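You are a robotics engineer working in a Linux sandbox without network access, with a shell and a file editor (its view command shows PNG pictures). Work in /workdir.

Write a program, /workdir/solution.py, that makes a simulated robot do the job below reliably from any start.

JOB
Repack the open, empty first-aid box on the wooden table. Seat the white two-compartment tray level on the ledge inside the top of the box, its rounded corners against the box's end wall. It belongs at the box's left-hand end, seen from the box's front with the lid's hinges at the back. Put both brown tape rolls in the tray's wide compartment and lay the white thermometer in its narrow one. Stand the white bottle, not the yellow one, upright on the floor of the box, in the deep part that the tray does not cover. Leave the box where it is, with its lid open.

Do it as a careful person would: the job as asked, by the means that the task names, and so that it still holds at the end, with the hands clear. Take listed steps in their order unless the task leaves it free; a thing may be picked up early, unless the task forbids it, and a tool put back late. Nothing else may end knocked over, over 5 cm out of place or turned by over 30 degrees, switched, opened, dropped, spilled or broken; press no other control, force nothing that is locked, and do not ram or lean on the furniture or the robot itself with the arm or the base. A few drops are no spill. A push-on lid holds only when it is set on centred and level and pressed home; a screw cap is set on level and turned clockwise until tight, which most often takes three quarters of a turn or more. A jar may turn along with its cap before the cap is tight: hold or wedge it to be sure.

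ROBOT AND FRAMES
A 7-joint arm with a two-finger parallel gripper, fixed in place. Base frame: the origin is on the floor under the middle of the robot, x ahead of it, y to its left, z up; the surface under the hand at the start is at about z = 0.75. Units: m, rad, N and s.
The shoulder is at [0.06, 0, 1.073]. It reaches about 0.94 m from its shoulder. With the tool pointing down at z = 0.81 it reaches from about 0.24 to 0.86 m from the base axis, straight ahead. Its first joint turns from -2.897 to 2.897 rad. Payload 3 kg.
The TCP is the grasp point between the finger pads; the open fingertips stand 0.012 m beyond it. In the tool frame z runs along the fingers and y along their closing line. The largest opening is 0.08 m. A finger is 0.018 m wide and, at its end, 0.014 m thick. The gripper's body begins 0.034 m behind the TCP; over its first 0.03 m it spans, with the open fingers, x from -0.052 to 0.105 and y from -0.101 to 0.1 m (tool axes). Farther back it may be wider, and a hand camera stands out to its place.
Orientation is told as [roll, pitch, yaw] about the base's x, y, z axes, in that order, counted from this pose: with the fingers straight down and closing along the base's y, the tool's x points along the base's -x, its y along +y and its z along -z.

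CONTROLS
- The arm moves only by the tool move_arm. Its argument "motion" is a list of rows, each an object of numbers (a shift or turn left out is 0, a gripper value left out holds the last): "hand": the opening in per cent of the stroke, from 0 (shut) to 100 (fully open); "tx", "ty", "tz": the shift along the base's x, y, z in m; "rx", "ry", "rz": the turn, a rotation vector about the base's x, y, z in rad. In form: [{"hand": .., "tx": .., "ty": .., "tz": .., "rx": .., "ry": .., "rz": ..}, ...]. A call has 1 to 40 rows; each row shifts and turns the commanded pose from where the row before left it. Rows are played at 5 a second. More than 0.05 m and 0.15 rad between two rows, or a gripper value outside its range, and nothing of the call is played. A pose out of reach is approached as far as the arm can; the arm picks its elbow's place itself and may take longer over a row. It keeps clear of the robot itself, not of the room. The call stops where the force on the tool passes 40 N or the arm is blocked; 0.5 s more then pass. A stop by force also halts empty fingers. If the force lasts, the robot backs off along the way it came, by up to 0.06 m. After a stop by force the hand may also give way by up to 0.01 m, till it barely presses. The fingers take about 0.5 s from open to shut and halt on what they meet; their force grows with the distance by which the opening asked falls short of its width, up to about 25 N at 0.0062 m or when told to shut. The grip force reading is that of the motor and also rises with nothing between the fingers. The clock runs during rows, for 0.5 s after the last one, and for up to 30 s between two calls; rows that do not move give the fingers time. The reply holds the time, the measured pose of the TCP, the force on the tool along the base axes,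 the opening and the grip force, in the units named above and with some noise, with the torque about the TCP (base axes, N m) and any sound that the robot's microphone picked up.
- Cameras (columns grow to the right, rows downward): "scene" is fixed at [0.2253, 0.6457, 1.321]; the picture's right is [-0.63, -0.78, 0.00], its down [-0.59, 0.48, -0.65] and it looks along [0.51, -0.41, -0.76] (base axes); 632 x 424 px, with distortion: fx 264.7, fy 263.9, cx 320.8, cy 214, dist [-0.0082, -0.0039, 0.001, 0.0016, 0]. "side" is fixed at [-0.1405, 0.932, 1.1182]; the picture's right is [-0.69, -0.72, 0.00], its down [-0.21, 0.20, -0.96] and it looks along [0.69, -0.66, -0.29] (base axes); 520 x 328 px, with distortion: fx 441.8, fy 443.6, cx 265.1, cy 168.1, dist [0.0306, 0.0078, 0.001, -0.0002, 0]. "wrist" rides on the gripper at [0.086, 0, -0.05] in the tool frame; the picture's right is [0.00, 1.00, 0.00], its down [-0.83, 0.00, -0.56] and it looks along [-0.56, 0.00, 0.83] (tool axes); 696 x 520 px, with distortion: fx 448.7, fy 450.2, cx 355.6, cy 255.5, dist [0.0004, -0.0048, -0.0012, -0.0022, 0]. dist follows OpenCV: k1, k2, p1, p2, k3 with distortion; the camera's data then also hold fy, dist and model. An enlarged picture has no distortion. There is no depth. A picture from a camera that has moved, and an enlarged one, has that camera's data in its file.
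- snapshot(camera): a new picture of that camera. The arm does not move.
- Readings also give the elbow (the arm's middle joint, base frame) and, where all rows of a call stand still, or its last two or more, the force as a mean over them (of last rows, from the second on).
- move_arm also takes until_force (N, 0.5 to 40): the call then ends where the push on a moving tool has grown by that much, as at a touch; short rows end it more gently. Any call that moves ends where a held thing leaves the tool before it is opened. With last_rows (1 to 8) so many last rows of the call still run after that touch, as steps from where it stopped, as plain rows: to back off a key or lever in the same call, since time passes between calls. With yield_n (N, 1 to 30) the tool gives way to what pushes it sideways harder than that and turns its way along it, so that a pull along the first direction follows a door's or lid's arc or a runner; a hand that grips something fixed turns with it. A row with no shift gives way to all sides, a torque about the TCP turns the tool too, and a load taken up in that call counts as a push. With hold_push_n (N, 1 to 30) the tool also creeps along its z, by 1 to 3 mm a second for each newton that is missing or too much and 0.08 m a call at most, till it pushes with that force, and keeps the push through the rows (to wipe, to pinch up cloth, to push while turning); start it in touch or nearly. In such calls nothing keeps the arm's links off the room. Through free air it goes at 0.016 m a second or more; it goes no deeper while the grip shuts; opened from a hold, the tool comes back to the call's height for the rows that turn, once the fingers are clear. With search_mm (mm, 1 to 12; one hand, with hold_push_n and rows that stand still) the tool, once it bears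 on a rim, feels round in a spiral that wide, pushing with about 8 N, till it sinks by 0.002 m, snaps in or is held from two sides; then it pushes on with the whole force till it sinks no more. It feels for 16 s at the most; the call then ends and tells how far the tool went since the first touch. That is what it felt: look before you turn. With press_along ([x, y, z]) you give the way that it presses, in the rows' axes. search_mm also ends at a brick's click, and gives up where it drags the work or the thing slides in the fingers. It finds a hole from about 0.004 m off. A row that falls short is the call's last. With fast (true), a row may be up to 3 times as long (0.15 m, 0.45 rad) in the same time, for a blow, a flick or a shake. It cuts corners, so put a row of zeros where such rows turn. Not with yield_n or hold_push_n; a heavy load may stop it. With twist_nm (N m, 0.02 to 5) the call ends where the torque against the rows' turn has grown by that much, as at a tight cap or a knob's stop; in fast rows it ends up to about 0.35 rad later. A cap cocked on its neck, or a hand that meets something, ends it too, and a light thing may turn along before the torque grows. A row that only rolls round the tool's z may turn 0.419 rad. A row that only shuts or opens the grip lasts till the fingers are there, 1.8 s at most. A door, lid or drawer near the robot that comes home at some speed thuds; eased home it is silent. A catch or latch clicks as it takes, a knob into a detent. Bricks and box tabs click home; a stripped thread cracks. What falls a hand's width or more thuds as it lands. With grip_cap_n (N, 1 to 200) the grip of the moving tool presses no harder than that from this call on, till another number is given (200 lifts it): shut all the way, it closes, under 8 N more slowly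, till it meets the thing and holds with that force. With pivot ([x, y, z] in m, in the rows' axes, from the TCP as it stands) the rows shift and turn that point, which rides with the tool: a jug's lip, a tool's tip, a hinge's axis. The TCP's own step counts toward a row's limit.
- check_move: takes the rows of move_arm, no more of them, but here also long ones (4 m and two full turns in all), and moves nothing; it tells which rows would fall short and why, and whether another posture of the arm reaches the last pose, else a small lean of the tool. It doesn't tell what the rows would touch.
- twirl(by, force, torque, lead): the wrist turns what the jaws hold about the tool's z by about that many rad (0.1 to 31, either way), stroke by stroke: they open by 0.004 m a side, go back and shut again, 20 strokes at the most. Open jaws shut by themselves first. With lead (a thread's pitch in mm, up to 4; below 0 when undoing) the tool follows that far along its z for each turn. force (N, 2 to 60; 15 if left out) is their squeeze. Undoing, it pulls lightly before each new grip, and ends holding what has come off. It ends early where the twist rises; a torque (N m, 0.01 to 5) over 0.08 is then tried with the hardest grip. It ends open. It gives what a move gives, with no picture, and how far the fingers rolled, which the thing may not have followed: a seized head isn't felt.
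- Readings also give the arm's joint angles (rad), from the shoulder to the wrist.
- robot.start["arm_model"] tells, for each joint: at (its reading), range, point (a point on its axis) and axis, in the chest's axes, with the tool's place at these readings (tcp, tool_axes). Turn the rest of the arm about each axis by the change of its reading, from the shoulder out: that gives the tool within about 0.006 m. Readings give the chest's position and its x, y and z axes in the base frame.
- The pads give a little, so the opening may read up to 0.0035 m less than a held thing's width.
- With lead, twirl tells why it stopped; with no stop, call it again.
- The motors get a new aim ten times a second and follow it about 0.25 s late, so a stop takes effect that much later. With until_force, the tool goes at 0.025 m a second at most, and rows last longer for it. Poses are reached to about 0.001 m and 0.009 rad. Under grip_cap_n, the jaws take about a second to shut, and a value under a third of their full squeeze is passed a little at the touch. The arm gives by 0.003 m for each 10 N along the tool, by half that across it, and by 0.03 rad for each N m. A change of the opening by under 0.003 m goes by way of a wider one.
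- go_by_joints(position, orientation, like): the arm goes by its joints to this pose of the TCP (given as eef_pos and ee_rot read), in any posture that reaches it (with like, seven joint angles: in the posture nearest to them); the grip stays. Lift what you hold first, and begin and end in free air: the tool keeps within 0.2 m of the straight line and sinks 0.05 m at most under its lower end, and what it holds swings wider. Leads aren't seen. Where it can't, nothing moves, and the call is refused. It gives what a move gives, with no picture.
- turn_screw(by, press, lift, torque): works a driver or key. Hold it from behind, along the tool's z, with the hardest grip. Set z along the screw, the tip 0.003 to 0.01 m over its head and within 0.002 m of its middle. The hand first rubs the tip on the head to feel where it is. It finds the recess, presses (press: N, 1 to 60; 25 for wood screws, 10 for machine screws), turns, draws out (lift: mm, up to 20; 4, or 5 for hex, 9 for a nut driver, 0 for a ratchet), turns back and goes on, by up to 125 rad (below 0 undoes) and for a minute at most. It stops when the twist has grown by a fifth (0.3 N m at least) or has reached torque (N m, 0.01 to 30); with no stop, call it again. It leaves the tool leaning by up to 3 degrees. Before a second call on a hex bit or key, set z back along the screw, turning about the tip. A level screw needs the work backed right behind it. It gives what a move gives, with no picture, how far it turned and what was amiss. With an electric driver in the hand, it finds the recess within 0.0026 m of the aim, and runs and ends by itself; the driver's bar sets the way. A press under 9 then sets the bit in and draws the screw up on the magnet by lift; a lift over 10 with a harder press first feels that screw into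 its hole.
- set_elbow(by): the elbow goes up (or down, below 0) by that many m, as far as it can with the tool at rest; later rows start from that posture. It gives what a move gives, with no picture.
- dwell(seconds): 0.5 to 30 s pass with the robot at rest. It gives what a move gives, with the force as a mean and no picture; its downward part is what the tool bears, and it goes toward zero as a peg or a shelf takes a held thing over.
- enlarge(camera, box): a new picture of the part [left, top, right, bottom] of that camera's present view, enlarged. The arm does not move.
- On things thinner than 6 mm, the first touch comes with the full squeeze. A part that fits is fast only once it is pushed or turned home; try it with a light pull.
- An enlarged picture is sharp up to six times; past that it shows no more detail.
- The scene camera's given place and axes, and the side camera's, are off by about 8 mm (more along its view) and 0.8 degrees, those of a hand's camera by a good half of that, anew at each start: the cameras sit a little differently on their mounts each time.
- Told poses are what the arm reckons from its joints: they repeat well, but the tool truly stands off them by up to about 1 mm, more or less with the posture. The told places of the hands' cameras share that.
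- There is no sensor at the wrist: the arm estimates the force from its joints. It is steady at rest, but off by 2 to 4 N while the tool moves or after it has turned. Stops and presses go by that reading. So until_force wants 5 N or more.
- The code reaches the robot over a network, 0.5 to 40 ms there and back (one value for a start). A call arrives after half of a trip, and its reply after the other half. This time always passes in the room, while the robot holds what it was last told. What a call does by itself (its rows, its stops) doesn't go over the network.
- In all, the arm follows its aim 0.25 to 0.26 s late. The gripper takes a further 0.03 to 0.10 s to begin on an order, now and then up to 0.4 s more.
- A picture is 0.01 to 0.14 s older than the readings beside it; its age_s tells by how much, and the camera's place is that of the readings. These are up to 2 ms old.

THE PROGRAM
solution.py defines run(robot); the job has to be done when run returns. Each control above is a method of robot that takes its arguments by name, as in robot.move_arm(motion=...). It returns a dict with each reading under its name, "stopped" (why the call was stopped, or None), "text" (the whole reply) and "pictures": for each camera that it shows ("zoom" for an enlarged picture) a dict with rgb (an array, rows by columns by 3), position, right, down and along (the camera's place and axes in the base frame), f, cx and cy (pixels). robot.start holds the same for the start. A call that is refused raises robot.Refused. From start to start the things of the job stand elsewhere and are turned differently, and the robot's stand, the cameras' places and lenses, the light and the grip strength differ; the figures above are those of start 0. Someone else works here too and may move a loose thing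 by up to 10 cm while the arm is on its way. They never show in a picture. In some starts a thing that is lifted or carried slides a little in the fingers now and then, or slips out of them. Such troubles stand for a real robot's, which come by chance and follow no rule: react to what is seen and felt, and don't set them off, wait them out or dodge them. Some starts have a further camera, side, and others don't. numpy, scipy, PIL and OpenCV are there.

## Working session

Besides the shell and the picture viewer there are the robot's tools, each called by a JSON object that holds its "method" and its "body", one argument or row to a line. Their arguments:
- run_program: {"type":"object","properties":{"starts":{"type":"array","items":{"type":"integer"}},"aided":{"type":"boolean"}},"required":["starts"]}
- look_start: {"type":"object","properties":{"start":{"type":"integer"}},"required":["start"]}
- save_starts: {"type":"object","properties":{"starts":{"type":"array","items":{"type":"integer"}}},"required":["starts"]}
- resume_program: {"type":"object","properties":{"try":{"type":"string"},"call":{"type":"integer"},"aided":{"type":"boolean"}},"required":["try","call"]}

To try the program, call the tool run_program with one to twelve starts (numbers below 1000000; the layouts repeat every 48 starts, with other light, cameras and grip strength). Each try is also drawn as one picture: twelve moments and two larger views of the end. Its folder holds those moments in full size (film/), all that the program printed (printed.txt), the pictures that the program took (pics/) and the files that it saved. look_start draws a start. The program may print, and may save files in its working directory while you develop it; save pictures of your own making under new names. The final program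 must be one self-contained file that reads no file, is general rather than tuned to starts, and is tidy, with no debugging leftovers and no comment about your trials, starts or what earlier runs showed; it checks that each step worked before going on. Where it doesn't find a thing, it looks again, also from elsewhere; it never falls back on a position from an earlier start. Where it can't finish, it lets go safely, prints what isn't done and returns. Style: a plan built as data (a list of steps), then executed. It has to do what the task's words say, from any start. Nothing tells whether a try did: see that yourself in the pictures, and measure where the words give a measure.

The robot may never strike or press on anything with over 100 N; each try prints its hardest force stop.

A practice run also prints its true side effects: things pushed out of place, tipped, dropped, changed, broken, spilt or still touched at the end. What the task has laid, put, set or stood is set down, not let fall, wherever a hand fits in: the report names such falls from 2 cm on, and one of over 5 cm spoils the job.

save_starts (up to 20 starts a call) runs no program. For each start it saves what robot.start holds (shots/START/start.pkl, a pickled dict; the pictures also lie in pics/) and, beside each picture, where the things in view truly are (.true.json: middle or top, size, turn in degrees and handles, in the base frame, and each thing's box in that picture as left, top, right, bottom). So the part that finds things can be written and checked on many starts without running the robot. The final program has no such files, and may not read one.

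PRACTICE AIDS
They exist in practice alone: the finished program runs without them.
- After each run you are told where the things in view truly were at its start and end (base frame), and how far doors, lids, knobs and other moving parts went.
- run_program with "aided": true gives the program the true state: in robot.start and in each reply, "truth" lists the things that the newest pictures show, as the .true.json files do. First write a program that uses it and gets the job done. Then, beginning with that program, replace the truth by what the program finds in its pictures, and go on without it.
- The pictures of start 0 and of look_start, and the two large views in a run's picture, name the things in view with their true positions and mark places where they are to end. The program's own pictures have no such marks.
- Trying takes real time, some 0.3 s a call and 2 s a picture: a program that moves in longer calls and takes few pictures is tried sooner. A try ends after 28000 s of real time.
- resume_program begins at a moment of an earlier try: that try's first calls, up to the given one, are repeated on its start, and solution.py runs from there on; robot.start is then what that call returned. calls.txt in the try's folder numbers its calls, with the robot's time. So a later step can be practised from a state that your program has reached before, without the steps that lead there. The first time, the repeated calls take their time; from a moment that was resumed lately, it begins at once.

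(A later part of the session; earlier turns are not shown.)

```bash
cd /workdir; cat > dev/mont.py <<'E'
import sys,cv2,numpy as np
def mont(files,out,cols=3,scale=1.0,gamma=1.0,labels=None):
    ims=[]
    for i,f in enumerate(files):
        im=cv2.imread(f) if isinstance(f,str) else f
        if gamma!=1: im=(255*(im/255.)**gamma).astype(np.uint8)
        if scale!=1: im=cv2.resize(im,None,fx=scale,fy=scale,interpolation=cv2.INTER_AREA if scale<1 else cv2.INTER_CUBIC)
        im=im.copy()
        lab=labels[i] if labels else (f[-32:] if isinstance(f,str) else str(i))
        cv2.putText(im,lab,(4,14),0,0.45,(0,255,255),1)
        ims.append(im)
    h=max(i.shape[0] for i in ims);w=max(i.shape[1] for i in ims)
    rows=(len(ims)+cols-1)//cols
    M=np.zeros((rows*h,cols*w,3),np.uint8)
    for k,im in enumerate(ims):
        M[(k//cols)*h:(k//cols)*h+im.shape[0],(k%cols)*w:(k%cols)*w+im.shape[1]]=im
    cv2.imwrite(out,M)
if __name__=='__main__':
    mont(sys.argv[5:],sys.argv[1],int(sys.argv[2]),float(sys.argv[3]),float(sys.argv[4]))
E
python3 dev/mont.py view/a.png 3 1 1 shots/{1,2,3,4,13,16,20,21,25}/pics/000_scene.png; python3 dev/mont.py view/b.png 3 0.9 1 shots/{1,2,3,4,13,16,20,21,25}/pics/000_wrist.png; grep -h -o '{"name": "first-aid box[^}]*}' shots/{20,25,33}/pics/*scene.true.json; grep -h -o '{"name": "\(red latch\|bottle cap\|thermometer button\)[^}]*}' shots/*/pics/*scene.true.json | sort | uniq | tail -32
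```

```text
{"name": "first-aid box ledge", "top": [0.303, 0.695, 0.814], "size": [0.13, 0.16], "yaw": 46.0}
{"name": "first-aid box", "centre": [0.34, 0.736, 0.802], "size": [0.256, 0.19, 0.105], "yaw": 46.0, "tilt": 0, "foot_top_z": [0.75, 0.855], "box": [400, 155, 464, 194]}
{"name": "first-aid box ledge", "top": [0.233, 0.765, 0.814], "size": [0.13, 0.16], "yaw": 46.0}
{"name": "first-aid box well", "top": [0.31, 0.845, 0.753], "size": [0.1, 0.132], "yaw": 46.0}
{"name": "first-aid box", "centre": [0.27, 0.807, 0.802], "size": [0.256, 0.19, 0.105], "yaw": 46.0, "tilt": 0, "foot_top_z": [0.75, 0.855], "box": [396, 152, 464, 196]}
{"name": "first-aid box lid", "centre": [0.163, 0.91, 0.932], "handles": [[0.206, 0.966, 1.019]], "moves": "turns", "axis": [-0.7, -0.72, 0.0], "pivot": [0.204, 0.871, 0.851], "now": 107.7, "shut_open": [0.0, 90.0], "box": [390, 110, 443, 158]}
{"name": "first-aid box ledge", "top": [0.827, 0.244, 0.814], "size": [0.13, 0.16], "yaw": -89.0}
{"name": "first-aid box", "centre": [0.83, 0.189, 0.802], "size": [0.256, 0.19, 0.105], "yaw": -89.0, "tilt": 0, "foot_top_z": [0.75, 0.855], "box": [569, 215, 655, 292]}
{"name": "bottle cap", "centre": [0.38, 0.072, 0.857], "size": [0.026, 0.026, 0.018], "yaw": 96.0, "tilt": 0, "foot_top_z": [0.848, 0.866], "box": [392, 357, 402, 370]}
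{"name": "bottle cap", "centre": [0.38, 0.314, 0.857], "size": [0.026, 0.026, 0.018], "yaw": -99.0, "tilt": 0, "foot_top_z": [0.848, 0.866], "box": [469, 187, 479, 195]}
{"name": "bottle cap", "centre": [0.384, 0.051, 0.857], "size": [0.026, 0.026, 0.018], "yaw": 62.0, "tilt": 0, "foot_top_z": [0.848, 0.866], "box": [347, 151, 356, 162]}
{"name": "bottle cap", "centre": [0.404, -0.274, 0.857], "size": [0.026, 0.026, 0.018], "yaw": -162.0, "tilt": 0, "foot_top_z": [0.848, 0.866], "box": [359, 151, 368, 160]}
{"name": "bottle cap", "centre": [0.412, 0.117, 0.857], "size": [0.026, 0.026, 0.018], "yaw": -89.0, "tilt": 0, "foot_top_z": [0.848, 0.866], "box": [236, 129, 248, 140]}
{"name": "bottle cap", "centre": [0.415, 0.431, 0.857], "size": [0.026, 0.026, 0.018], "yaw": -28.0, "tilt": 0, "foot_top_z": [0.848, 0.866], "box": [400, 328, 413, 342]}
{"name": "bottle cap", "centre": [0.42, 0.153, 0.857], "size": [0.026, 0.026, 0.018], "yaw": -143.0, "tilt": 0, "foot_top_z": [0.848, 0.866], "box": [441, 244, 458, 261]}
{"name": "bottle cap", "centre": [0.421, 0.296, 0.857], "size": [0.026, 0.026, 0.018], "yaw": 178.0, "tilt": 0, "foot_top_z": [0.848, 0.866], "box": [289, 207, 297, 215]}
{"name": "bottle cap", "centre": [0.433, 0.059, 0.857], "size": [0.026, 0.026, 0.018], "yaw": 140.0, "tilt": 0, "foot_top_z": [0.848, 0.866], "box": [493, 241, 505, 251]}
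{"name": "bottle cap", "centre": [0.434, 0.048, 0.857], "size": [0.026, 0.026, 0.018], "yaw": -107.0, "tilt": 0, "foot_top_z": [0.848, 0.866], "box": [337, 265, 349, 279]}
{"name": "bottle cap", "centre": [0.45, 0.118, 0.857], "size": [0.026, 0.026, 0.018], "yaw": 177.0, "tilt": 0, "foot_top_z": [0.848, 0.866], "box": [299, 64, 310, 77]}
{"name": "bottle cap", "centre": [0.459, 0.419, 0.857], "size": [0.026, 0.026, 0.018], "yaw": 151.0, "tilt": 0, "foot_top_z": [0.848, 0.866], "box": [345, 252, 351, 258]}
{"name": "bottle cap", "centre": [0.719, 0.434, 0.857], "size": [0.026, 0.026, 0.018], "yaw": 88.0, "tilt": 0, "foot_top_z": [0.848, 0.866], "box": [536, 214, 548, 224]}
{"name": "bottle cap", "centre": [0.76, -0.043, 0.839], "size": [0.029, 0.028, 0.018], "yaw": -58.0, "tilt": 0, "foot_top_z": [0.83, 0.848], "box": [295, 134, 303, 144]}
{"name": "bottle cap", "centre": [0.76, -0.043, 0.839], "size": [0.029, 0.028, 0.018], "yaw": -58.0, "tilt": 0, "foot_top_z": [0.83, 0.848], "box": [398, 184, 406, 192]}
{"name": "red latch", "centre": [0.151, 0.921, 1.047], "handles": [[0.151, 0.922, 1.063]], "moves": "turns", "axis": [-0.7, -0.72, 0.0], "pivot": [0.151, 0.922, 1.026], "now": 70.7, "shut_open": [0.0, 70.0], "box": [411, 101, 426, 113]}
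{"name": "thermometer button", "centre": [0.192, 0.577, 0.762], "moves": "slides", "axis": [0.0, 0.0, -1.0], "now": -0.0, "shut_open": [0.0, 0.001]}
{"name": "thermometer button", "centre": [0.252, 0.433, 0.762], "moves": "slides", "axis": [0.0, 0.0, -1.0], "now": -0.0, "shut_open": [0.0, 0.001], "box": [323, 345, 328, 350]}
{"name": "thermometer button", "centre": [0.288, 0.265, 0.762], "moves": "slides", "axis": [0.0, 0.0, -1.0], "now": -0.0, "shut_open": [0.0, 0.001]}
{"name": "thermometer button", "centre": [0.344, 0.522, 0.762], "moves": "slides", "axis": [0.0, 0.0, -1.0], "now": -0.0, "shut_open": [0.0, 0.001]}
{"name": "thermometer button", "centre": [0.364, 0.604, 0.762], "moves": "slides", "axis": [0.0, 0.0, -1.0], "now": -0.0, "shut_open": [0.0, 0.001]}
{"name": "thermometer button", "centre": [0.367, 0.652, 0.762], "moves": "slides", "axis": [0.0, 0.0, -1.0], "now": -0.0, "shut_open": [0.0, 0.001]}
{"name": "thermometer button", "centre": [0.369, 0.25, 0.762], "moves": "slides", "axis": [0.0, 0.0, -1.0], "now": -0.0, "shut_open": [0.0, 0.001]}
{"name": "thermometer button", "centre": [0.386, 0.582, 0.762], "moves": "slides", "axis": [0.0, 0.0, -1.0], "now": -0.0, "shut_open": [0.0, 0.001]}
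{"name": "thermometer button", "centre": [0.394, 0.508, 0.762], "moves": "slides", "axis": [0.0, 0.0, -1.0], "now": -0.0, "shut_open": [0.0, 0.001]}
{"name": "thermometer button", "centre": [0.396, 0.532, 0.762], "moves": "slides", "axis": [0.0, 0.0, -1.0], "now": -0.0, "shut_open": [0.0, 0.001]}
{"name": "thermometer button", "centre": [0.398, 0.627, 0.762], "moves": "slides", "axis": [0.0, 0.0, -1.0], "now": -0.0, "shut_open": [0.0, 0.001]}
{"name": "thermometer button", "centre": [0.412, 0.631, 0.762], "moves": "slides", "axis": [0.0, 0.0, -1.0], "now": -0.0, "shut_open": [0.0, 0.001]}
{"name": "thermometer button", "centre": [0.414, 0.526, 0.762], "moves": "slides", "axis": [0.0, 0.0, -1.0], "now": -0.0, "shut_open": [0.0, 0.001]}
{"name": "thermometer button", "centre": [0.421, -0.342, 0.762], "moves": "slides", "axis": [0.0, 0.0, -1.0], "now": -0.0, "shut_open": [0.0, 0.001]}
{"name": "thermometer button", "centre": [0.532, 0.537, 0.762], "moves": "slides", "axis": [0.0, 0.0, -1.0], "now": -0.0, "shut_open": [0.0, 0.001]}
{"name": "thermometer button", "centre": [0.682, -0.393, 0.762], "moves": "slides", "axis": [0.0, 0.0, -1.0], "now": -0.0, "shut_open": [0.0, 0.001]}
```

View /workdir/view/a.png

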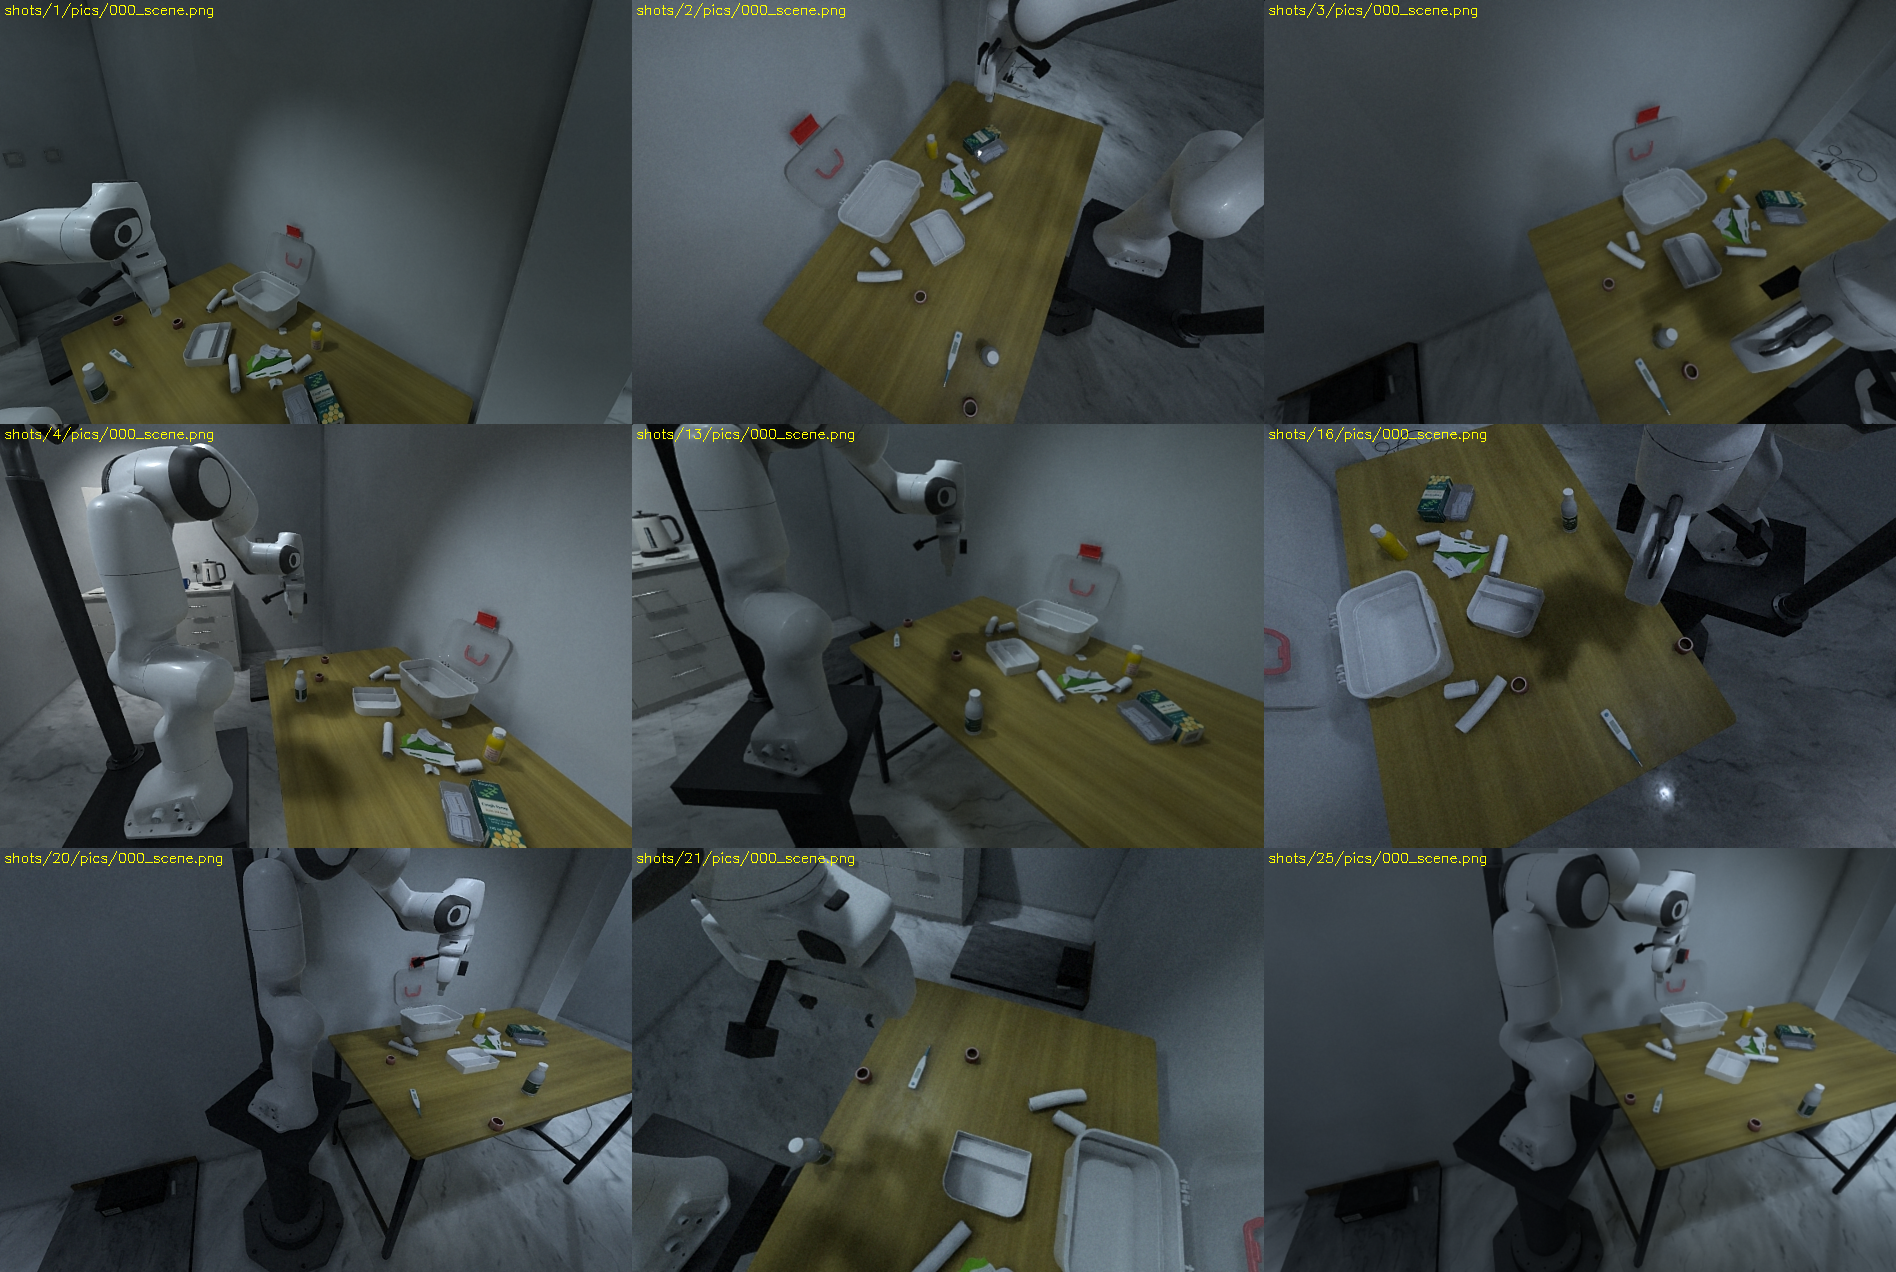

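View /workdir/view/b.png

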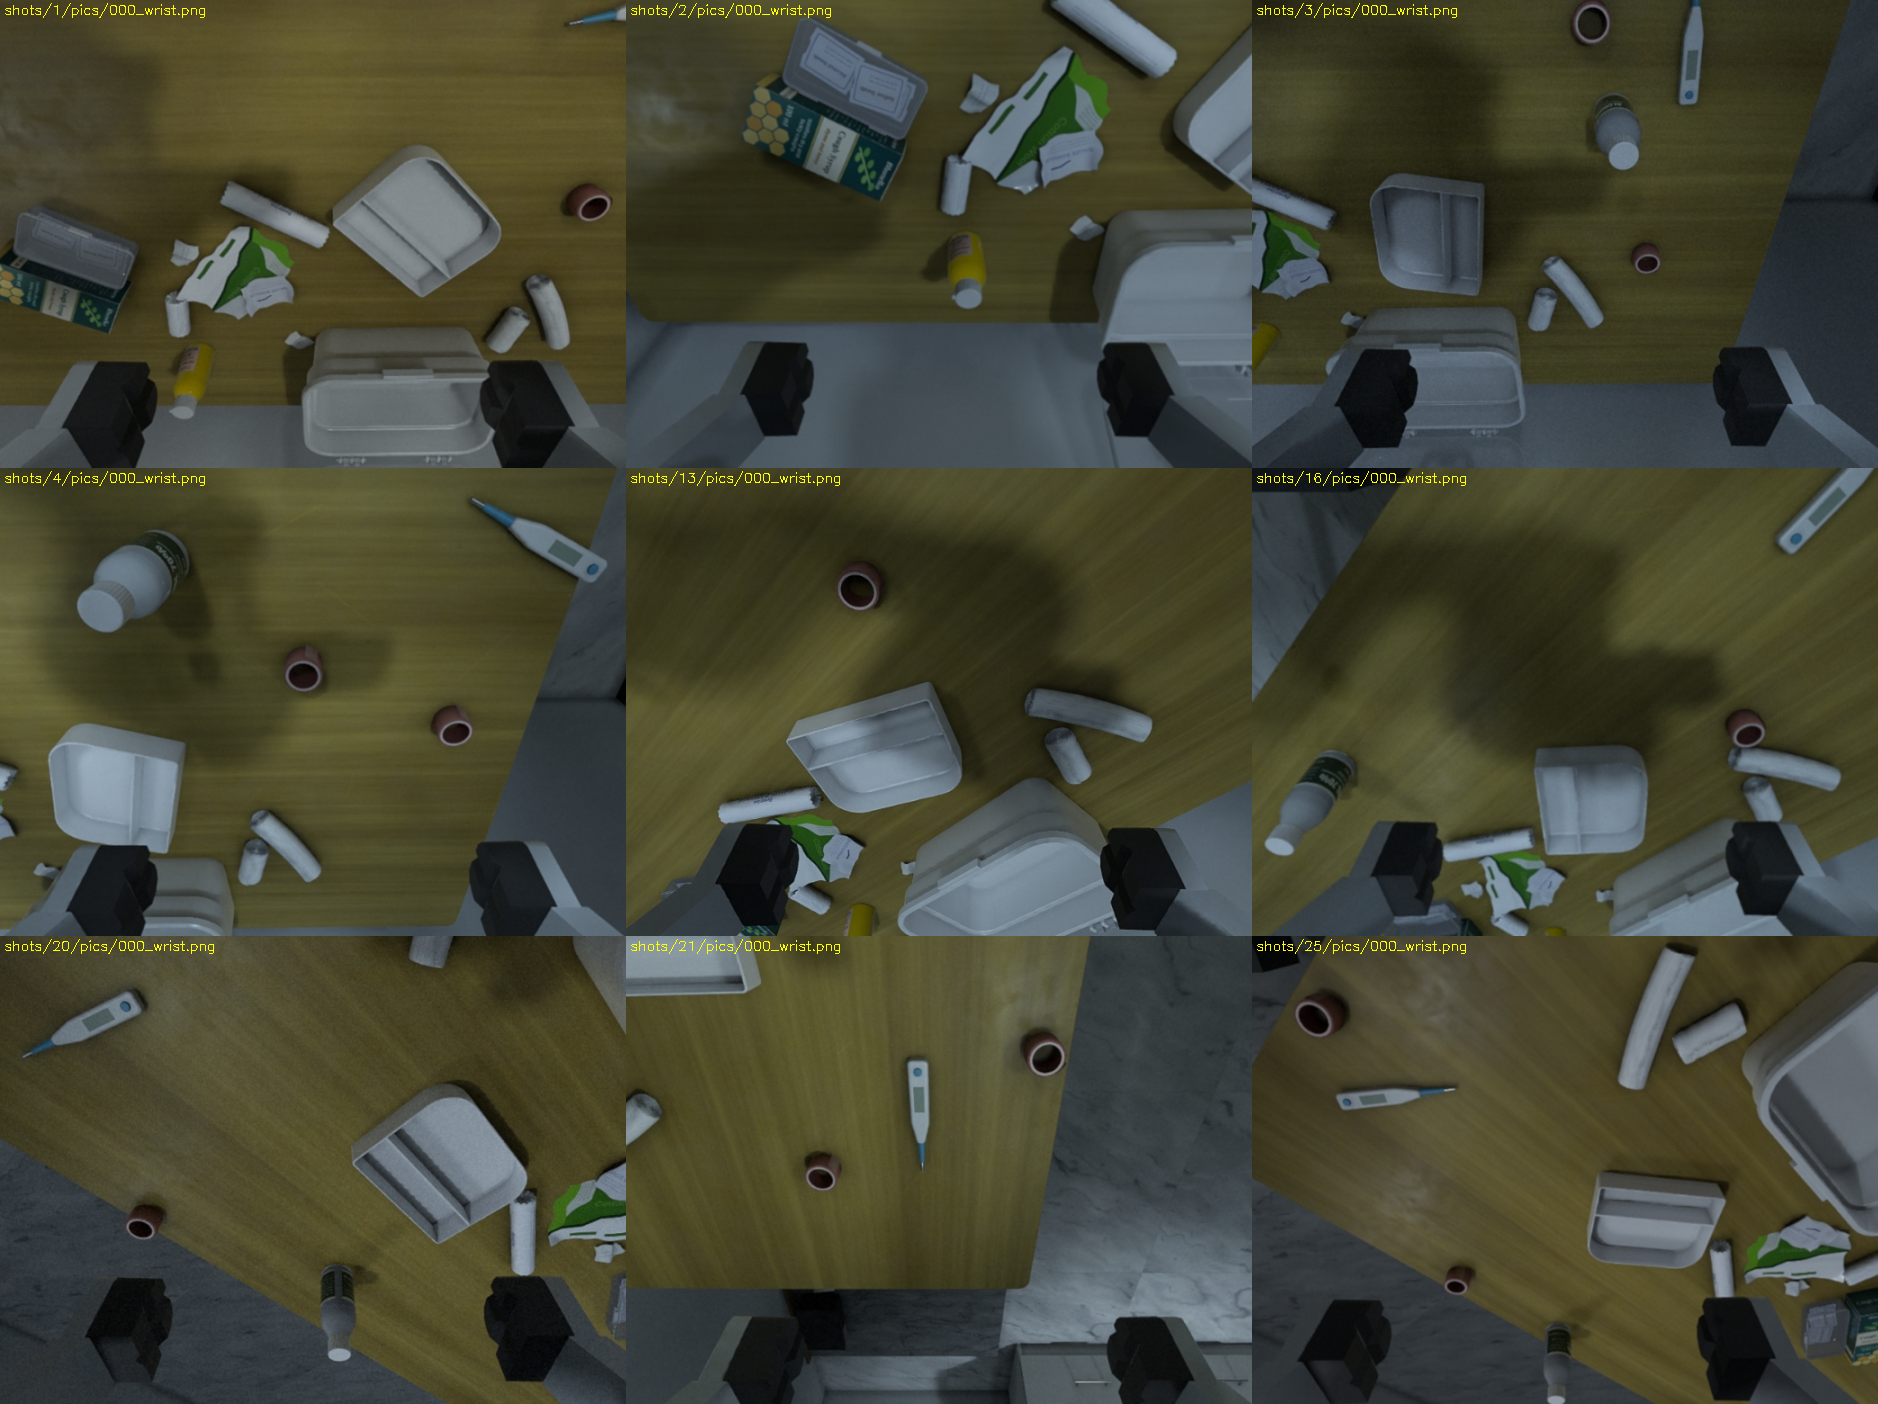

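```bash
cd /workdir; cat > solution.py <<'E'
import numpy as np, time, pickle, os, sys
from scipy.spatial.transform import Rotation as Rot
R0=np.diag([-1.,1,-1])
def pose(r): return np.array(r['eef_pos']), Rot.from_euler('xyz',r['ee_rot']).as_matrix()@R0
def run(robot):
    print(os.getcwd(), os.cpu_count(), sys.version, [a for a in dir(robot) if not a.startswith('__')])
    log=[]
    st={'r':robot.start}
    def go(p,R,hand=None,**k):
        p0,Rc=pose(st['r'])
        d=np.array(p)-p0; w=Rot.from_matrix(R@Rc.T).as_rotvec()
        n=int(max(1,np.ceil(max(np.linalg.norm(d)/0.045,np.linalg.norm(w)/0.14))))
        row=dict(zip(['tx','ty','tz','rx','ry','rz'],map(float,np.r_[d,w]/n)))
        if hand is not None: row['hand']=hand
        t=time.time()
        r=robot.move_arm(motion=[row]*n,**k); st['r']=r
        print('move',n,time.time()-t,list(r['pictures']),r['text'])
        p1,R1=pose(r); print('err',p1-p,Rot.from_matrix(R1@R.T).as_rotvec())
        return r
    def zoom(cam,P,half,tag):
        c=robot.start['pictures'][cam]
        d=np.array(P)-c['position']; z=d@c['along']
        u=c['cx']+c['f']*(d@c['right'])/z; v=c['cy']+c['f']*(d@c['down'])/z; h=c['f']*half/z
        t=time.time()
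        r=robot.enlarge(camera=cam,box=[int(u-h),int(v-h*.75),int(u+h),int(v+h*.75)])
        print('zoom',time.time()-t,list(r),r['text'],{k:(v if k!='rgb' else v.shape) for k,v in r['pictures']['zoom'].items()})
        log.append((tag,cam,r['pictures']['zoom'],{k:v for k,v in st['r'].items() if k!='pictures'}))
    for yaw in (46,136,-44,-90):
        R=Rot.from_euler('z',yaw,degrees=True).as_matrix()@R0
        P=np.array([0.38,0.42,1.06])
        go(P,R,hand=100 if yaw!=136 else 40)
        r=robot.dwell(seconds=0.5); st['r']=r; print(r['text'])
        zoom('side',P+[0,0,.06],.17,yaw)
        zoom('scene',P+[0,0,.06],.17,yaw)
    t=time.time(); r=robot.snapshot(camera='wrist'); print('snap',time.time()-t,list(r),r['text'])
    r=robot.check_move(motion=[{'rz':-1.5}]); print(list(r),r['text'])
    r=robot.check_move(motion=[{'rz':1.57},{'tz':-0.22},{'tx':0.42,'ty':-0.1},{'tx':0.03},{'tx':0.03}]); print(r)
    pickle.dump(log,open('log.pkl','wb'))
E
```

```text
(no output)
```

{"method": "run_program", "body": {
  "starts": [0],
  "aided": true
}}

```text
start 0: the program crashed; ended at 3 s after 3 calls; force stops 0; side effects: none; picture: runs/003_start0/film.png
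truly, at the start (base frame, m): lift-out tray middle [0.509, 0.246, 0.766], turned -72.0 degrees; first-aid box ledge top [0.777, 0.294, 0.814], turned -89.0 degrees; plaster tape roll middle [0.512, 0.38, 0.762], turned -105.0 degrees; wide tray well top [0.503, 0.265, 0.753], turned -72.0 degrees; plaster tape roll middle [0.36, 0.618, 0.762], turned -140.0 degrees; digital thermometer middle [0.465, 0.655, 0.755], turned 10.0 degrees; narrow tray well top [0.522, 0.208, 0.753], turned -72.0 degrees; alcohol bottle middle [0.29, 0.299, 0.806], turned -104.0 degrees; bottle cap middle [0.29, 0.299, 0.857], turned -104.0 degrees; long wrapped bandage middle [0.517, 0.084, 0.762]; torn paper sleeve middle [0.641, 0.064, 0.754], its own corners [[0.612, 0.088, 0.754], [0.63, 0.032, 0.759], [0.674, 0.042, 0.765], [0.654, 0.098, 0.76]], 100% lying open; long gauze roll middle [0.669, 0.44, 0.763]; torn foil wrapper middle [0.612, 0.031, 0.753], its own corners [[0.592, 0.101, 0.75], [0.531, 0.041, 0.762], [0.636, -0.049, 0.77], [0.684, 0.022, 0.759]], 100% lying open; short gauze roll middle [0.702, 0.392, 0.764]
truly, at the end (base frame, m): lift-out tray middle [0.509, 0.246, 0.766], turned -72.0 degrees; first-aid box ledge top [0.777, 0.294, 0.814], turned -89.0 degrees; plaster tape roll middle [0.512, 0.38, 0.762], turned -105.0 degrees; wide tray well top [0.503, 0.265, 0.753], turned -72.0 degrees; plaster tape roll middle [0.36, 0.618, 0.762], turned -140.0 degrees; digital thermometer middle [0.465, 0.655, 0.755], turned 10.0 degrees; narrow tray well top [0.522, 0.208, 0.753], turned -72.0 degrees; alcohol bottle middle [0.29, 0.299, 0.806], turned -104.0 degrees; bottle cap middle [0.29, 0.299, 0.857], turned -104.0 degrees; thermometer button middle [0.412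, 0.646, 0.762], slid to -0.0 (shut 0.0, open 0.001); long gauze roll middle [0.669, 0.44, 0.763]; short gauze roll middle [0.702, 0.392, 0.764]
truly, parts that move: thermometer button slides from 0 (shut) to 1 (open) mm: -0 at the start, -0 to -0 on the way, -0 at the end
/workdir/runs/003_start0 2 3.13.15 (main, Aug  5 2026, 12:25:43) [GCC 15.3.0] ['Refused', '_answer', '_n', 'start']
move 6 2.0599589347839355 [] t: 1.8
eef_pos: [0.3788, 0.4201, 1.06]
ee_rot: [-0.002, 0.0, 0.799]
contact_force: [0.0, -1.3, -2.5]
wrist_torque: [0.09, -0.08, -0.1]
grip_width: 0.0799
gripper_force: 0.0
joint angles: [0.798, -0.049, 0.124, 2.155, 0.005, 1.035, 0.117]
elbow: [0.099, 0.055, 1.393]
joints allow a turn about the tool's z of: [1.92, -3.665]
chest position: [0.0001, 0.0, 1.0729]
chest axes: [[1.0, 0.0001, 0.0], [-0.0001, 1.0, 0.0], [0.0, 0.0, 1.0]]
err [-1.2e-03  1.0e-04  0.0e+00] [-0.00139209 -0.001436   -0.00385145]
t: 2.9
eef_pos: [0.3796, 0.4196, 1.0603]
ee_rot: [-0.003, 0.002, 0.801]
contact_force: [0.2, -1.3, -2.4]
mean force: [0.3, -1.23, -2.5]
wrist_torque: [0.07, -0.05, 0.02]
grip_width: 0.0799
gripper_force: 0.1
joint angles: [0.796, -0.047, 0.122, 2.154, 0.003, 1.037, 0.115]
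elbow: [0.099, 0.055, 1.393]
chest position: [0.0001, -0.0001, 1.0729]
chest axes: [[1.0, 0.0, 0.0], [0.0, 1.0, 0.0], [0.0, 0.0, 1.0]]
Traceback (most recent call last):
  File "solution.py", line 33, in run
    zoom('side',P+[0,0,.06],.17,yaw)
    ~~~~^^^^^^^^^^^^^^^^^^^^^^^^^^^^
  File "solution.py", line 25, in zoom
    r=robot.enlarge(camera=cam,box=[int(u-h),int(v-h*.75),int(u+h),int(v+h*.75)])
Refused: -46 is not a number from 0 to 328
```

```bash
cd /workdir; python3 - <<'E'
s=open('solution.py').read()
s=s.replace("r=robot.enlarge(camera=cam,box=[int(u-h),int(v-h*.75),int(u+h),int(v+h*.75)])","H,W=c['rgb'].shape[:2]; r=robot.enlarge(camera=cam,box=[max(0,int(u-h)),max(0,int(v-h*.75)),min(W,int(u+h)),min(H,int(v+h*.75))])")
s=s.replace("P=np.array([0.38,0.42,1.06])","P=np.array([0.38,0.44,0.96])")
s=s.replace("{'tz':-0.22}","{'tz':-0.12}")
open('solution.py','w').write(s)
E
```

```text
(no output)
```

{"method": "run_program", "body": {
  "starts": [0],
  "aided": true
}}

```text
start 0: the program ran to its end; ended at 18 s after 19 calls; force stops 0; side effects: none; picture: runs/004_start0/film.png
truly, at the start (base frame, m): lift-out tray middle [0.509, 0.246, 0.766], turned -72.0 degrees; first-aid box ledge top [0.777, 0.294, 0.814], turned -89.0 degrees; plaster tape roll middle [0.512, 0.38, 0.762], turned -105.0 degrees; wide tray well top [0.503, 0.265, 0.753], turned -72.0 degrees; plaster tape roll middle [0.36, 0.618, 0.762], turned -140.0 degrees; digital thermometer middle [0.465, 0.655, 0.755], turned 10.0 degrees; narrow tray well top [0.522, 0.208, 0.753], turned -72.0 degrees; alcohol bottle middle [0.29, 0.299, 0.806], turned -104.0 degrees; bottle cap middle [0.29, 0.299, 0.857], turned -104.0 degrees; long wrapped bandage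 middle [0.517, 0.084, 0.762]; torn paper sleeve middle [0.641, 0.064, 0.754], its own corners [[0.612, 0.088, 0.754], [0.63, 0.032, 0.759], [0.674, 0.042, 0.765], [0.654, 0.098, 0.76]], 100% lying open; long gauze roll middle [0.669, 0.44, 0.763]; torn foil wrapper middle [0.612, 0.031, 0.753], its own corners [[0.592, 0.101, 0.75], [0.531, 0.041, 0.762], [0.636, -0.049, 0.77], [0.684, 0.022, 0.759]], 100% lying open; short gauze roll middle [0.702, 0.392, 0.764]
truly, at the end (base frame, m): lift-out tray middle [0.509, 0.246, 0.766], turned -72.0 degrees; first-aid box ledge top [0.777, 0.294, 0.814], turned -89.0 degrees; plaster tape roll middle [0.512, 0.38, 0.762], turned -105.0 degrees; wide tray well top [0.503, 0.265, 0.753], turned -72.0 degrees; plaster tape roll middle [0.36, 0.618, 0.762], turned -140.0 degrees; digital thermometer middle [0.465, 0.655, 0.755], turned 10.0 degrees; narrow tray well top [0.522, 0.208, 0.753], turned -72.0 degrees; alcohol bottle middle [0.29, 0.299, 0.806], turned -104.0 degrees; bottle cap middle [0.29, 0.299, 0.857], turned -104.0 degrees; thermometer button middle [0.412, 0.646, 0.762], slid to -0.0 (shut 0.0, open 0.001); long gauze roll middle [0.669, 0.44, 0.763]; short gauze roll middle [0.702, 0.392, 0.764]; long wrapped bandage middle [0.517, 0.084, 0.762]
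truly, parts that move: thermometer button slides from 0 (shut) to 1 (open) mm: -0 at the start, -0 to -0 on the way, -0 at the end
3.8, 'cy': 202.3, 'age_s': 0.035, 'rgb': (421, 632, 3)}
snap 0.821455717086792 ['stopped', 'text', 'taken', 'truth', 'pictures'] taken
['stopped', 'text', 'every row is in reach', 'truth', 'pictures'] every row is in reach
{'stopped': None, 'text': 'would fall short: row 1, 2, 3, 4, 5 (row 1: joint 2, 7 at its end (1 is at the shoulder); short by 0.002 m and 0.873 rad; no clear posture reaches the last pose from here)', 'would fall short': 'row 1, 2, 3, 4, 5 (row 1: joint 2, 7 at its end (1 is at the shoulder); short by 0.002 m and 0.873 rad; no clear posture reaches the last pose from here)', 'truth': [{'name': 'lift-out tray', 'centre': [0.509, 0.246, 0.766], 'size': [0.126, 0.156, 0.033], 'yaw': -72.0, 'tilt': 0, 'foot_top_z': [0.75, 0.783]}, {'name': 'first-aid box ledge', 'top': [0.777, 0.294, 0.814], 'size': [0.13, 0.16], 'yaw': -89.0}, {'name': 'plaster tape roll', 'centre': [0.512, 0.38, 0.762], 'size': [0.036, 0.036, 0.025], 'yaw': -105.0, 'tilt': 0, 'foot_top_z': [0.75, 0.775]}, {'name': 'wide tray well', 'top': [0.503, 0.265, 0.753], 'size': [0.07, 0.136], 'yaw': -72.0}, {'name': 'plaster tape roll', 'centre': [0.36, 0.618, 0.762], 'size': [0.036, 0.036, 0.025], 'yaw': -140.0, 'tilt': 0, 'foot_top_z': [0.75, 0.775]}, {'name': 'digital thermometer', 'centre': [0.465, 0.655, 0.755], 'size': [0.129, 0.02, 0.011], 'yaw': 10.0, 'tilt': 0, 'foot_top_z': [0.75, 0.761]}, {'name': 'narrow tray well', 'top': [0.522, 0.208, 0.753], 'size': [0.038, 0.144], 'yaw': -72.0}, {'name': 'alcohol bottle', 'centre': [0.29, 0.299, 0.806], 'size': [0.043, 0.042, 0.113], 'yaw': -104.0, 'tilt': 0, 'foot_top_z': [0.75, 0.863]}, {'name': 'bottle cap', 'centre':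 [0.29, 0.299, 0.857], 'size': [0.026, 0.026, 0.018], 'yaw': -104.0, 'tilt': 0, 'foot_top_z': [0.848, 0.866]}, {'name': 'thermometer button', 'centre': [0.412, 0.646, 0.762], 'moves': 'slides', 'axis': [0.0, 0.0, -1.0], 'now': -0.0, 'shut_open': [0.0, 0.001]}, {'name': 'long gauze roll', 'centre': [0.669, 0.44, 0.763], 'corners': [[0.731, 0.459, 0.767], [0.714, 0.481, 0.764], [0.611, 0.422, 0.764], [0.622, 0.397, 0.758]], 'top_z': 0.776}, {'name': 'short gauze roll', 'centre': [0.702, 0.392, 0.764], 'corners': [[0.736, 0.399, 0.761], [0.676, 0.412, 0.764], [0.669, 0.386, 0.766], [0.728, 0.37, 0.761]], 'top_z': 0.777}, {'name': 'long wrapped bandage', 'centre': [0.517, 0.084, 0.762], 'corners': [[0.557, 0.13, 0.765], [0.535, 0.143, 0.76], [0.476, 0.038, 0.76], [0.498, 0.026, 0.76]], 'top_z': 0.775}], 'pictures': {}}
```

```bash
cd /workdir; ls runs/004_start0 runs/004_start0/pics; cut -c1-400 runs/004_start0/printed.txt | grep -v chest | tail -90; python3 dev/mont.py view/a.png 3 1 0.6 runs/004_start0/pics/*zoom*.png
```

```text
runs/004_start0:
calls.txt
film
film.png
log.pkl
pics
printed.txt
solution.py

runs/004_start0/pics:
000_scene.json
000_scene.png
000_side.json
000_side.png
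000_wrist.json
000_wrist.png
003_zoom.json
003_zoom.png
004_zoom.json
004_zoom.png
008_zoom.json
008_zoom.png
009_zoom.json
009_zoom.png
013_zoom.json
013_zoom.png
014_zoom.json
014_zoom.png
017_zoom.json
017_zoom.png
018_zoom.json
018_zoom.png
019_wrist.json
019_wrist.png
gripper_force: 0.0
joint angles: [0.789, 0.129, 0.154, 2.215, -0.028, 0.799, 0.159]
elbow: [0.137, 0.095, 1.376]
joints allow a turn about the tool's z of: [1.92, -3.84]
err [ 1.e-04 -1.e-03  6.e-04] [ 0.00143878 -0.00138921  0.00014854]
t: 3.5
eef_pos: [0.3801, 0.439, 0.9606]
ee_rot: [0.0, -0.002, 0.803]
contact_force: [0.0, -1.0, -2.3]
mean force: [-0.04, -1.0, -2.29]
wrist_torque: [-0.01, -0.01, -0.06]
grip_width: 0.0799
gripper_force: 0.0
joint angles: [0.789, 0.129, 0.154, 2.215, -0.028, 0.799, 0.159]
elbow: [0.137, 0.095, 1.376]
zoom 0.884770393371582 ['stopped', 'text', '2.09 times; it has an f, cx and cy of its own', 'truth', 'pictures'] 2.09 times; it has an f, cx and cy of its own {'position': array([-0.1405,  0.932 ,  1.1182]), 'right': array([-0.6913, -0.7226,  0.    ]), 'down': array([-0.2079,  0.1989, -0.9577]), 'along': array([ 0.6921, -0.662 , -0.2877]), 'f': 921.4, 'cx': 266.3, 'cy': 308.9, 'age_s': 0.03, 'rgb'
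zoom 0.8470227718353271 ['stopped', 'text', '2.42 times; it has an f, cx and cy of its own', 'truth', 'pictures'] 2.42 times; it has an f, cx and cy of its own {'position': array([0.2253, 0.6457, 1.321 ]), 'right': array([-0.6264, -0.7795,  0.    ]), 'down': array([-0.5926,  0.4761, -0.6498]), 'along': array([ 0.5065, -0.407 , -0.7601]), 'f': 640.7, 'cx': 213.8, 'cy': 202.3, 'age_s': 0.039, 'rgb':
move 12 2.667858839035034 [] t: 7.5
eef_pos: [0.3792, 0.4411, 0.9584]
ee_rot: [0.0, 0.002, 2.376]
contact_force: [0.2, -1.8, -5.6]
wrist_torque: [-0.01, -0.15, -0.14]
grip_width: 0.0314
gripper_force: 0.0
joint angles: [0.668, 0.14, 0.279, 2.21, -0.056, 0.798, -1.391]
elbow: [0.1419, 0.0941, 1.3751]
joints allow a turn about the tool's z of: [3.491, -2.269]
err [-0.0008  0.0011 -0.0016] [-0.00138762 -0.00144031  0.00235222]
t: 8.5
eef_pos: [0.3792, 0.4412, 0.9584]
ee_rot: [0.0, 0.002, 2.376]
contact_force: [0.3, -1.7, -5.7]
mean force: [0.19, -1.69, -5.65]
wrist_torque: [-0.04, -0.17, -0.12]
grip_width: 0.0314
gripper_force: 0.0
joint angles: [0.667, 0.14, 0.279, 2.21, -0.056, 0.798, -1.391]
elbow: [0.1419, 0.0941, 1.3751]
zoom 0.7179274559020996 ['stopped', 'text', '2.09 times; it has an f, cx and cy of its own', 'truth', 'pictures'] 2.09 times; it has an f, cx and cy of its own {'position': array([-0.1405,  0.932 ,  1.1182]), 'right': array([-0.6913, -0.7226,  0.    ]), 'down': array([-0.2079,  0.1989, -0.9577]), 'along': array([ 0.6921, -0.662 , -0.2877]), 'f': 921.4, 'cx': 266.3, 'cy': 308.9, 'age_s': 0.024, 'rg
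zoom 0.7094776630401611 ['stopped', 'text', '2.42 times; it has an f, cx and cy of its own', 'truth', 'pictures'] 2.42 times; it has an f, cx and cy of its own {'position': array([0.2253, 0.6457, 1.321 ]), 'right': array([-0.6264, -0.7795,  0.    ]), 'down': array([-0.5926,  0.4761, -0.6498]), 'along': array([ 0.5065, -0.407 , -0.7601]), 'f': 640.7, 'cx': 213.8, 'cy': 202.3, 'age_s': 0.033, 'rgb':
move 23 5.648165225982666 [] t: 14.3
eef_pos: [0.38, 0.4387, 0.9614]
ee_rot: [0.0, -0.001, -0.885]
contact_force: [0.1, -1.0, -1.7]
wrist_torque: [0.09, -0.09, 0.02]
grip_width: 0.0799
gripper_force: 0.0
joint angles: [-0.342, 1.607, 1.798, 2.094, -1.489, 1.785, -3.639]
elbow: [0.3851, -0.0302, 1.08]
out of reach, approached as far as the arm can: row 23 (row 23: joint 7 at its end (1 is at the shoulder); short by 0.0 m and 0.105 rad)
joints allow a turn about the tool's z of: [5.76, 0.0]
err [ 0.     -0.0013  0.0014] [-0.00073597 -0.00067786 -0.11705512]
t: 15.4
eef_pos: [0.3796, 0.4387, 0.9611]
ee_rot: [0.0, -0.001, -0.885]
contact_force: [0.0, -1.1, -1.5]
mean force: [0.06, -1.1, -1.61]
wrist_torque: [0.13, -0.05, -0.01]
grip_width: 0.0799
gripper_force: 0.0
joint angles: [-0.34, 1.606, 1.796, 2.094, -1.487, 1.787, -3.639]
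elbow: [0.3851, -0.0302, 1.08]
zoom 0.77187180519104 ['stopped', 'text', '2.09 times; it has an f, cx and cy of its own', 'truth', 'pictures'] 2.09 times; it has an f, cx and cy of its own {'position': array([-0.1405,  0.932 ,  1.1182]), 'right': array([-0.6913, -0.7226,  0.    ]), 'down': array([-0.2079,  0.1989, -0.9577]), 'along': array([ 0.6921, -0.662 , -0.2877]), 'f': 921.4, 'cx': 266.3, 'cy': 308.9, 'age_s': 0.023, 'rgb'
zoom 0.709996223449707 ['stopped', 'text', '2.42 times; it has an f, cx and cy of its own', 'truth', 'pictures'] 2.42 times; it has an f, cx and cy of its own {'position': array([0.2253, 0.6457, 1.321 ]), 'right': array([-0.6264, -0.7795,  0.    ]), 'down': array([-0.5926,  0.4761, -0.6498]), 'along': array([ 0.5065, -0.407 , -0.7601]), 'f': 640.7, 'cx': 213.8, 'cy': 202.3, 'age_s': 0.032, 'rgb': 
move 5 1.5159320831298828 [] t: 17.0
eef_pos: [0.3802, 0.4404, 0.9605]
ee_rot: [0.0, -0.004, -1.569]
contact_force: [0.1, -1.9, -4.4]
wrist_torque: [0.01, -0.06, -0.15]
grip_width: 0.0799
gripper_force: 0.1
joint angles: [-0.367, 1.445, 1.726, 2.093, -1.384, 1.646, -2.972]
elbow: [0.3799, -0.036, 1.1251]
joints allow a turn about the tool's z of: [5.585, -0.698]
err [0.0002 0.0004 0.0005] [-3.99999892e-03 -3.59265359e-06  1.79632440e-03]
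t: 18.0
eef_pos: [0.3801, 0.4404, 0.9605]
ee_rot: [0.0, -0.004, -1.564]
contact_force: [-0.2, -1.9, -4.6]
mean force: [-0.14, -1.91, -4.47]
wrist_torque: [0.04, -0.06, -0.09]
grip_width: 0.0799
gripper_force: 0.0
joint angles: [-0.367, 1.445, 1.726, 2.093, -1.384, 1.644, -2.976]
elbow: [0.3799, -0.036, 1.1251]
zoom 0.7860863208770752 ['stopped', 'text', '2.09 times; it has an f, cx and cy of its own', 'truth', 'pictures'] 2.09 times; it has an f, cx and cy of its own {'position': array([-0.1405,  0.932 ,  1.1182]), 'right': array([-0.6913, -0.7226,  0.    ]), 'down': array([-0.2079,  0.1989, -0.9577]), 'along': array([ 0.6921, -0.662 , -0.2877]), 'f': 921.4, 'cx': 266.3, 'cy': 308.9, 'age_s': 0.016, 'rg
zoom 0.7758619785308838 ['stopped', 'text', '2.42 times; it has an f, cx and cy of its own', 'truth', 'pictures'] 2.42 times; it has an f, cx and cy of its own {'position': array([0.2253, 0.6457, 1.321 ]), 'right': array([-0.6264, -0.7795,  0.    ]), 'down': array([-0.5926,  0.4761, -0.6498]), 'along': array([ 0.5065, -0.407 , -0.7601]), 'f': 640.7, 'cx': 213.8, 'cy': 202.3, 'age_s': 0.035, 'rgb':
snap 0.821455717086792 ['stopped', 'text', 'taken', 'truth', 'pictures'] taken
['stopped', 'text', 'every row is in reach', 'truth', 'pictures'] every row is in reach
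{'stopped': None, 'text': 'would fall short: row 1, 2, 3, 4, 5 (row 1: joint 2, 7 at its end (1 is at the shoulder); short by 0.002 m and 0.873 rad; no clear posture reaches the last pose from here)', 'would fall short': 'row 1, 2, 3, 4, 5 (row 1: joint 2, 7 at its end (1 is at the shoulder); short by 0.002 m and 0.873 rad; no clear posture reaches the last pose from here)', 'truth': [{'name': 'li
```

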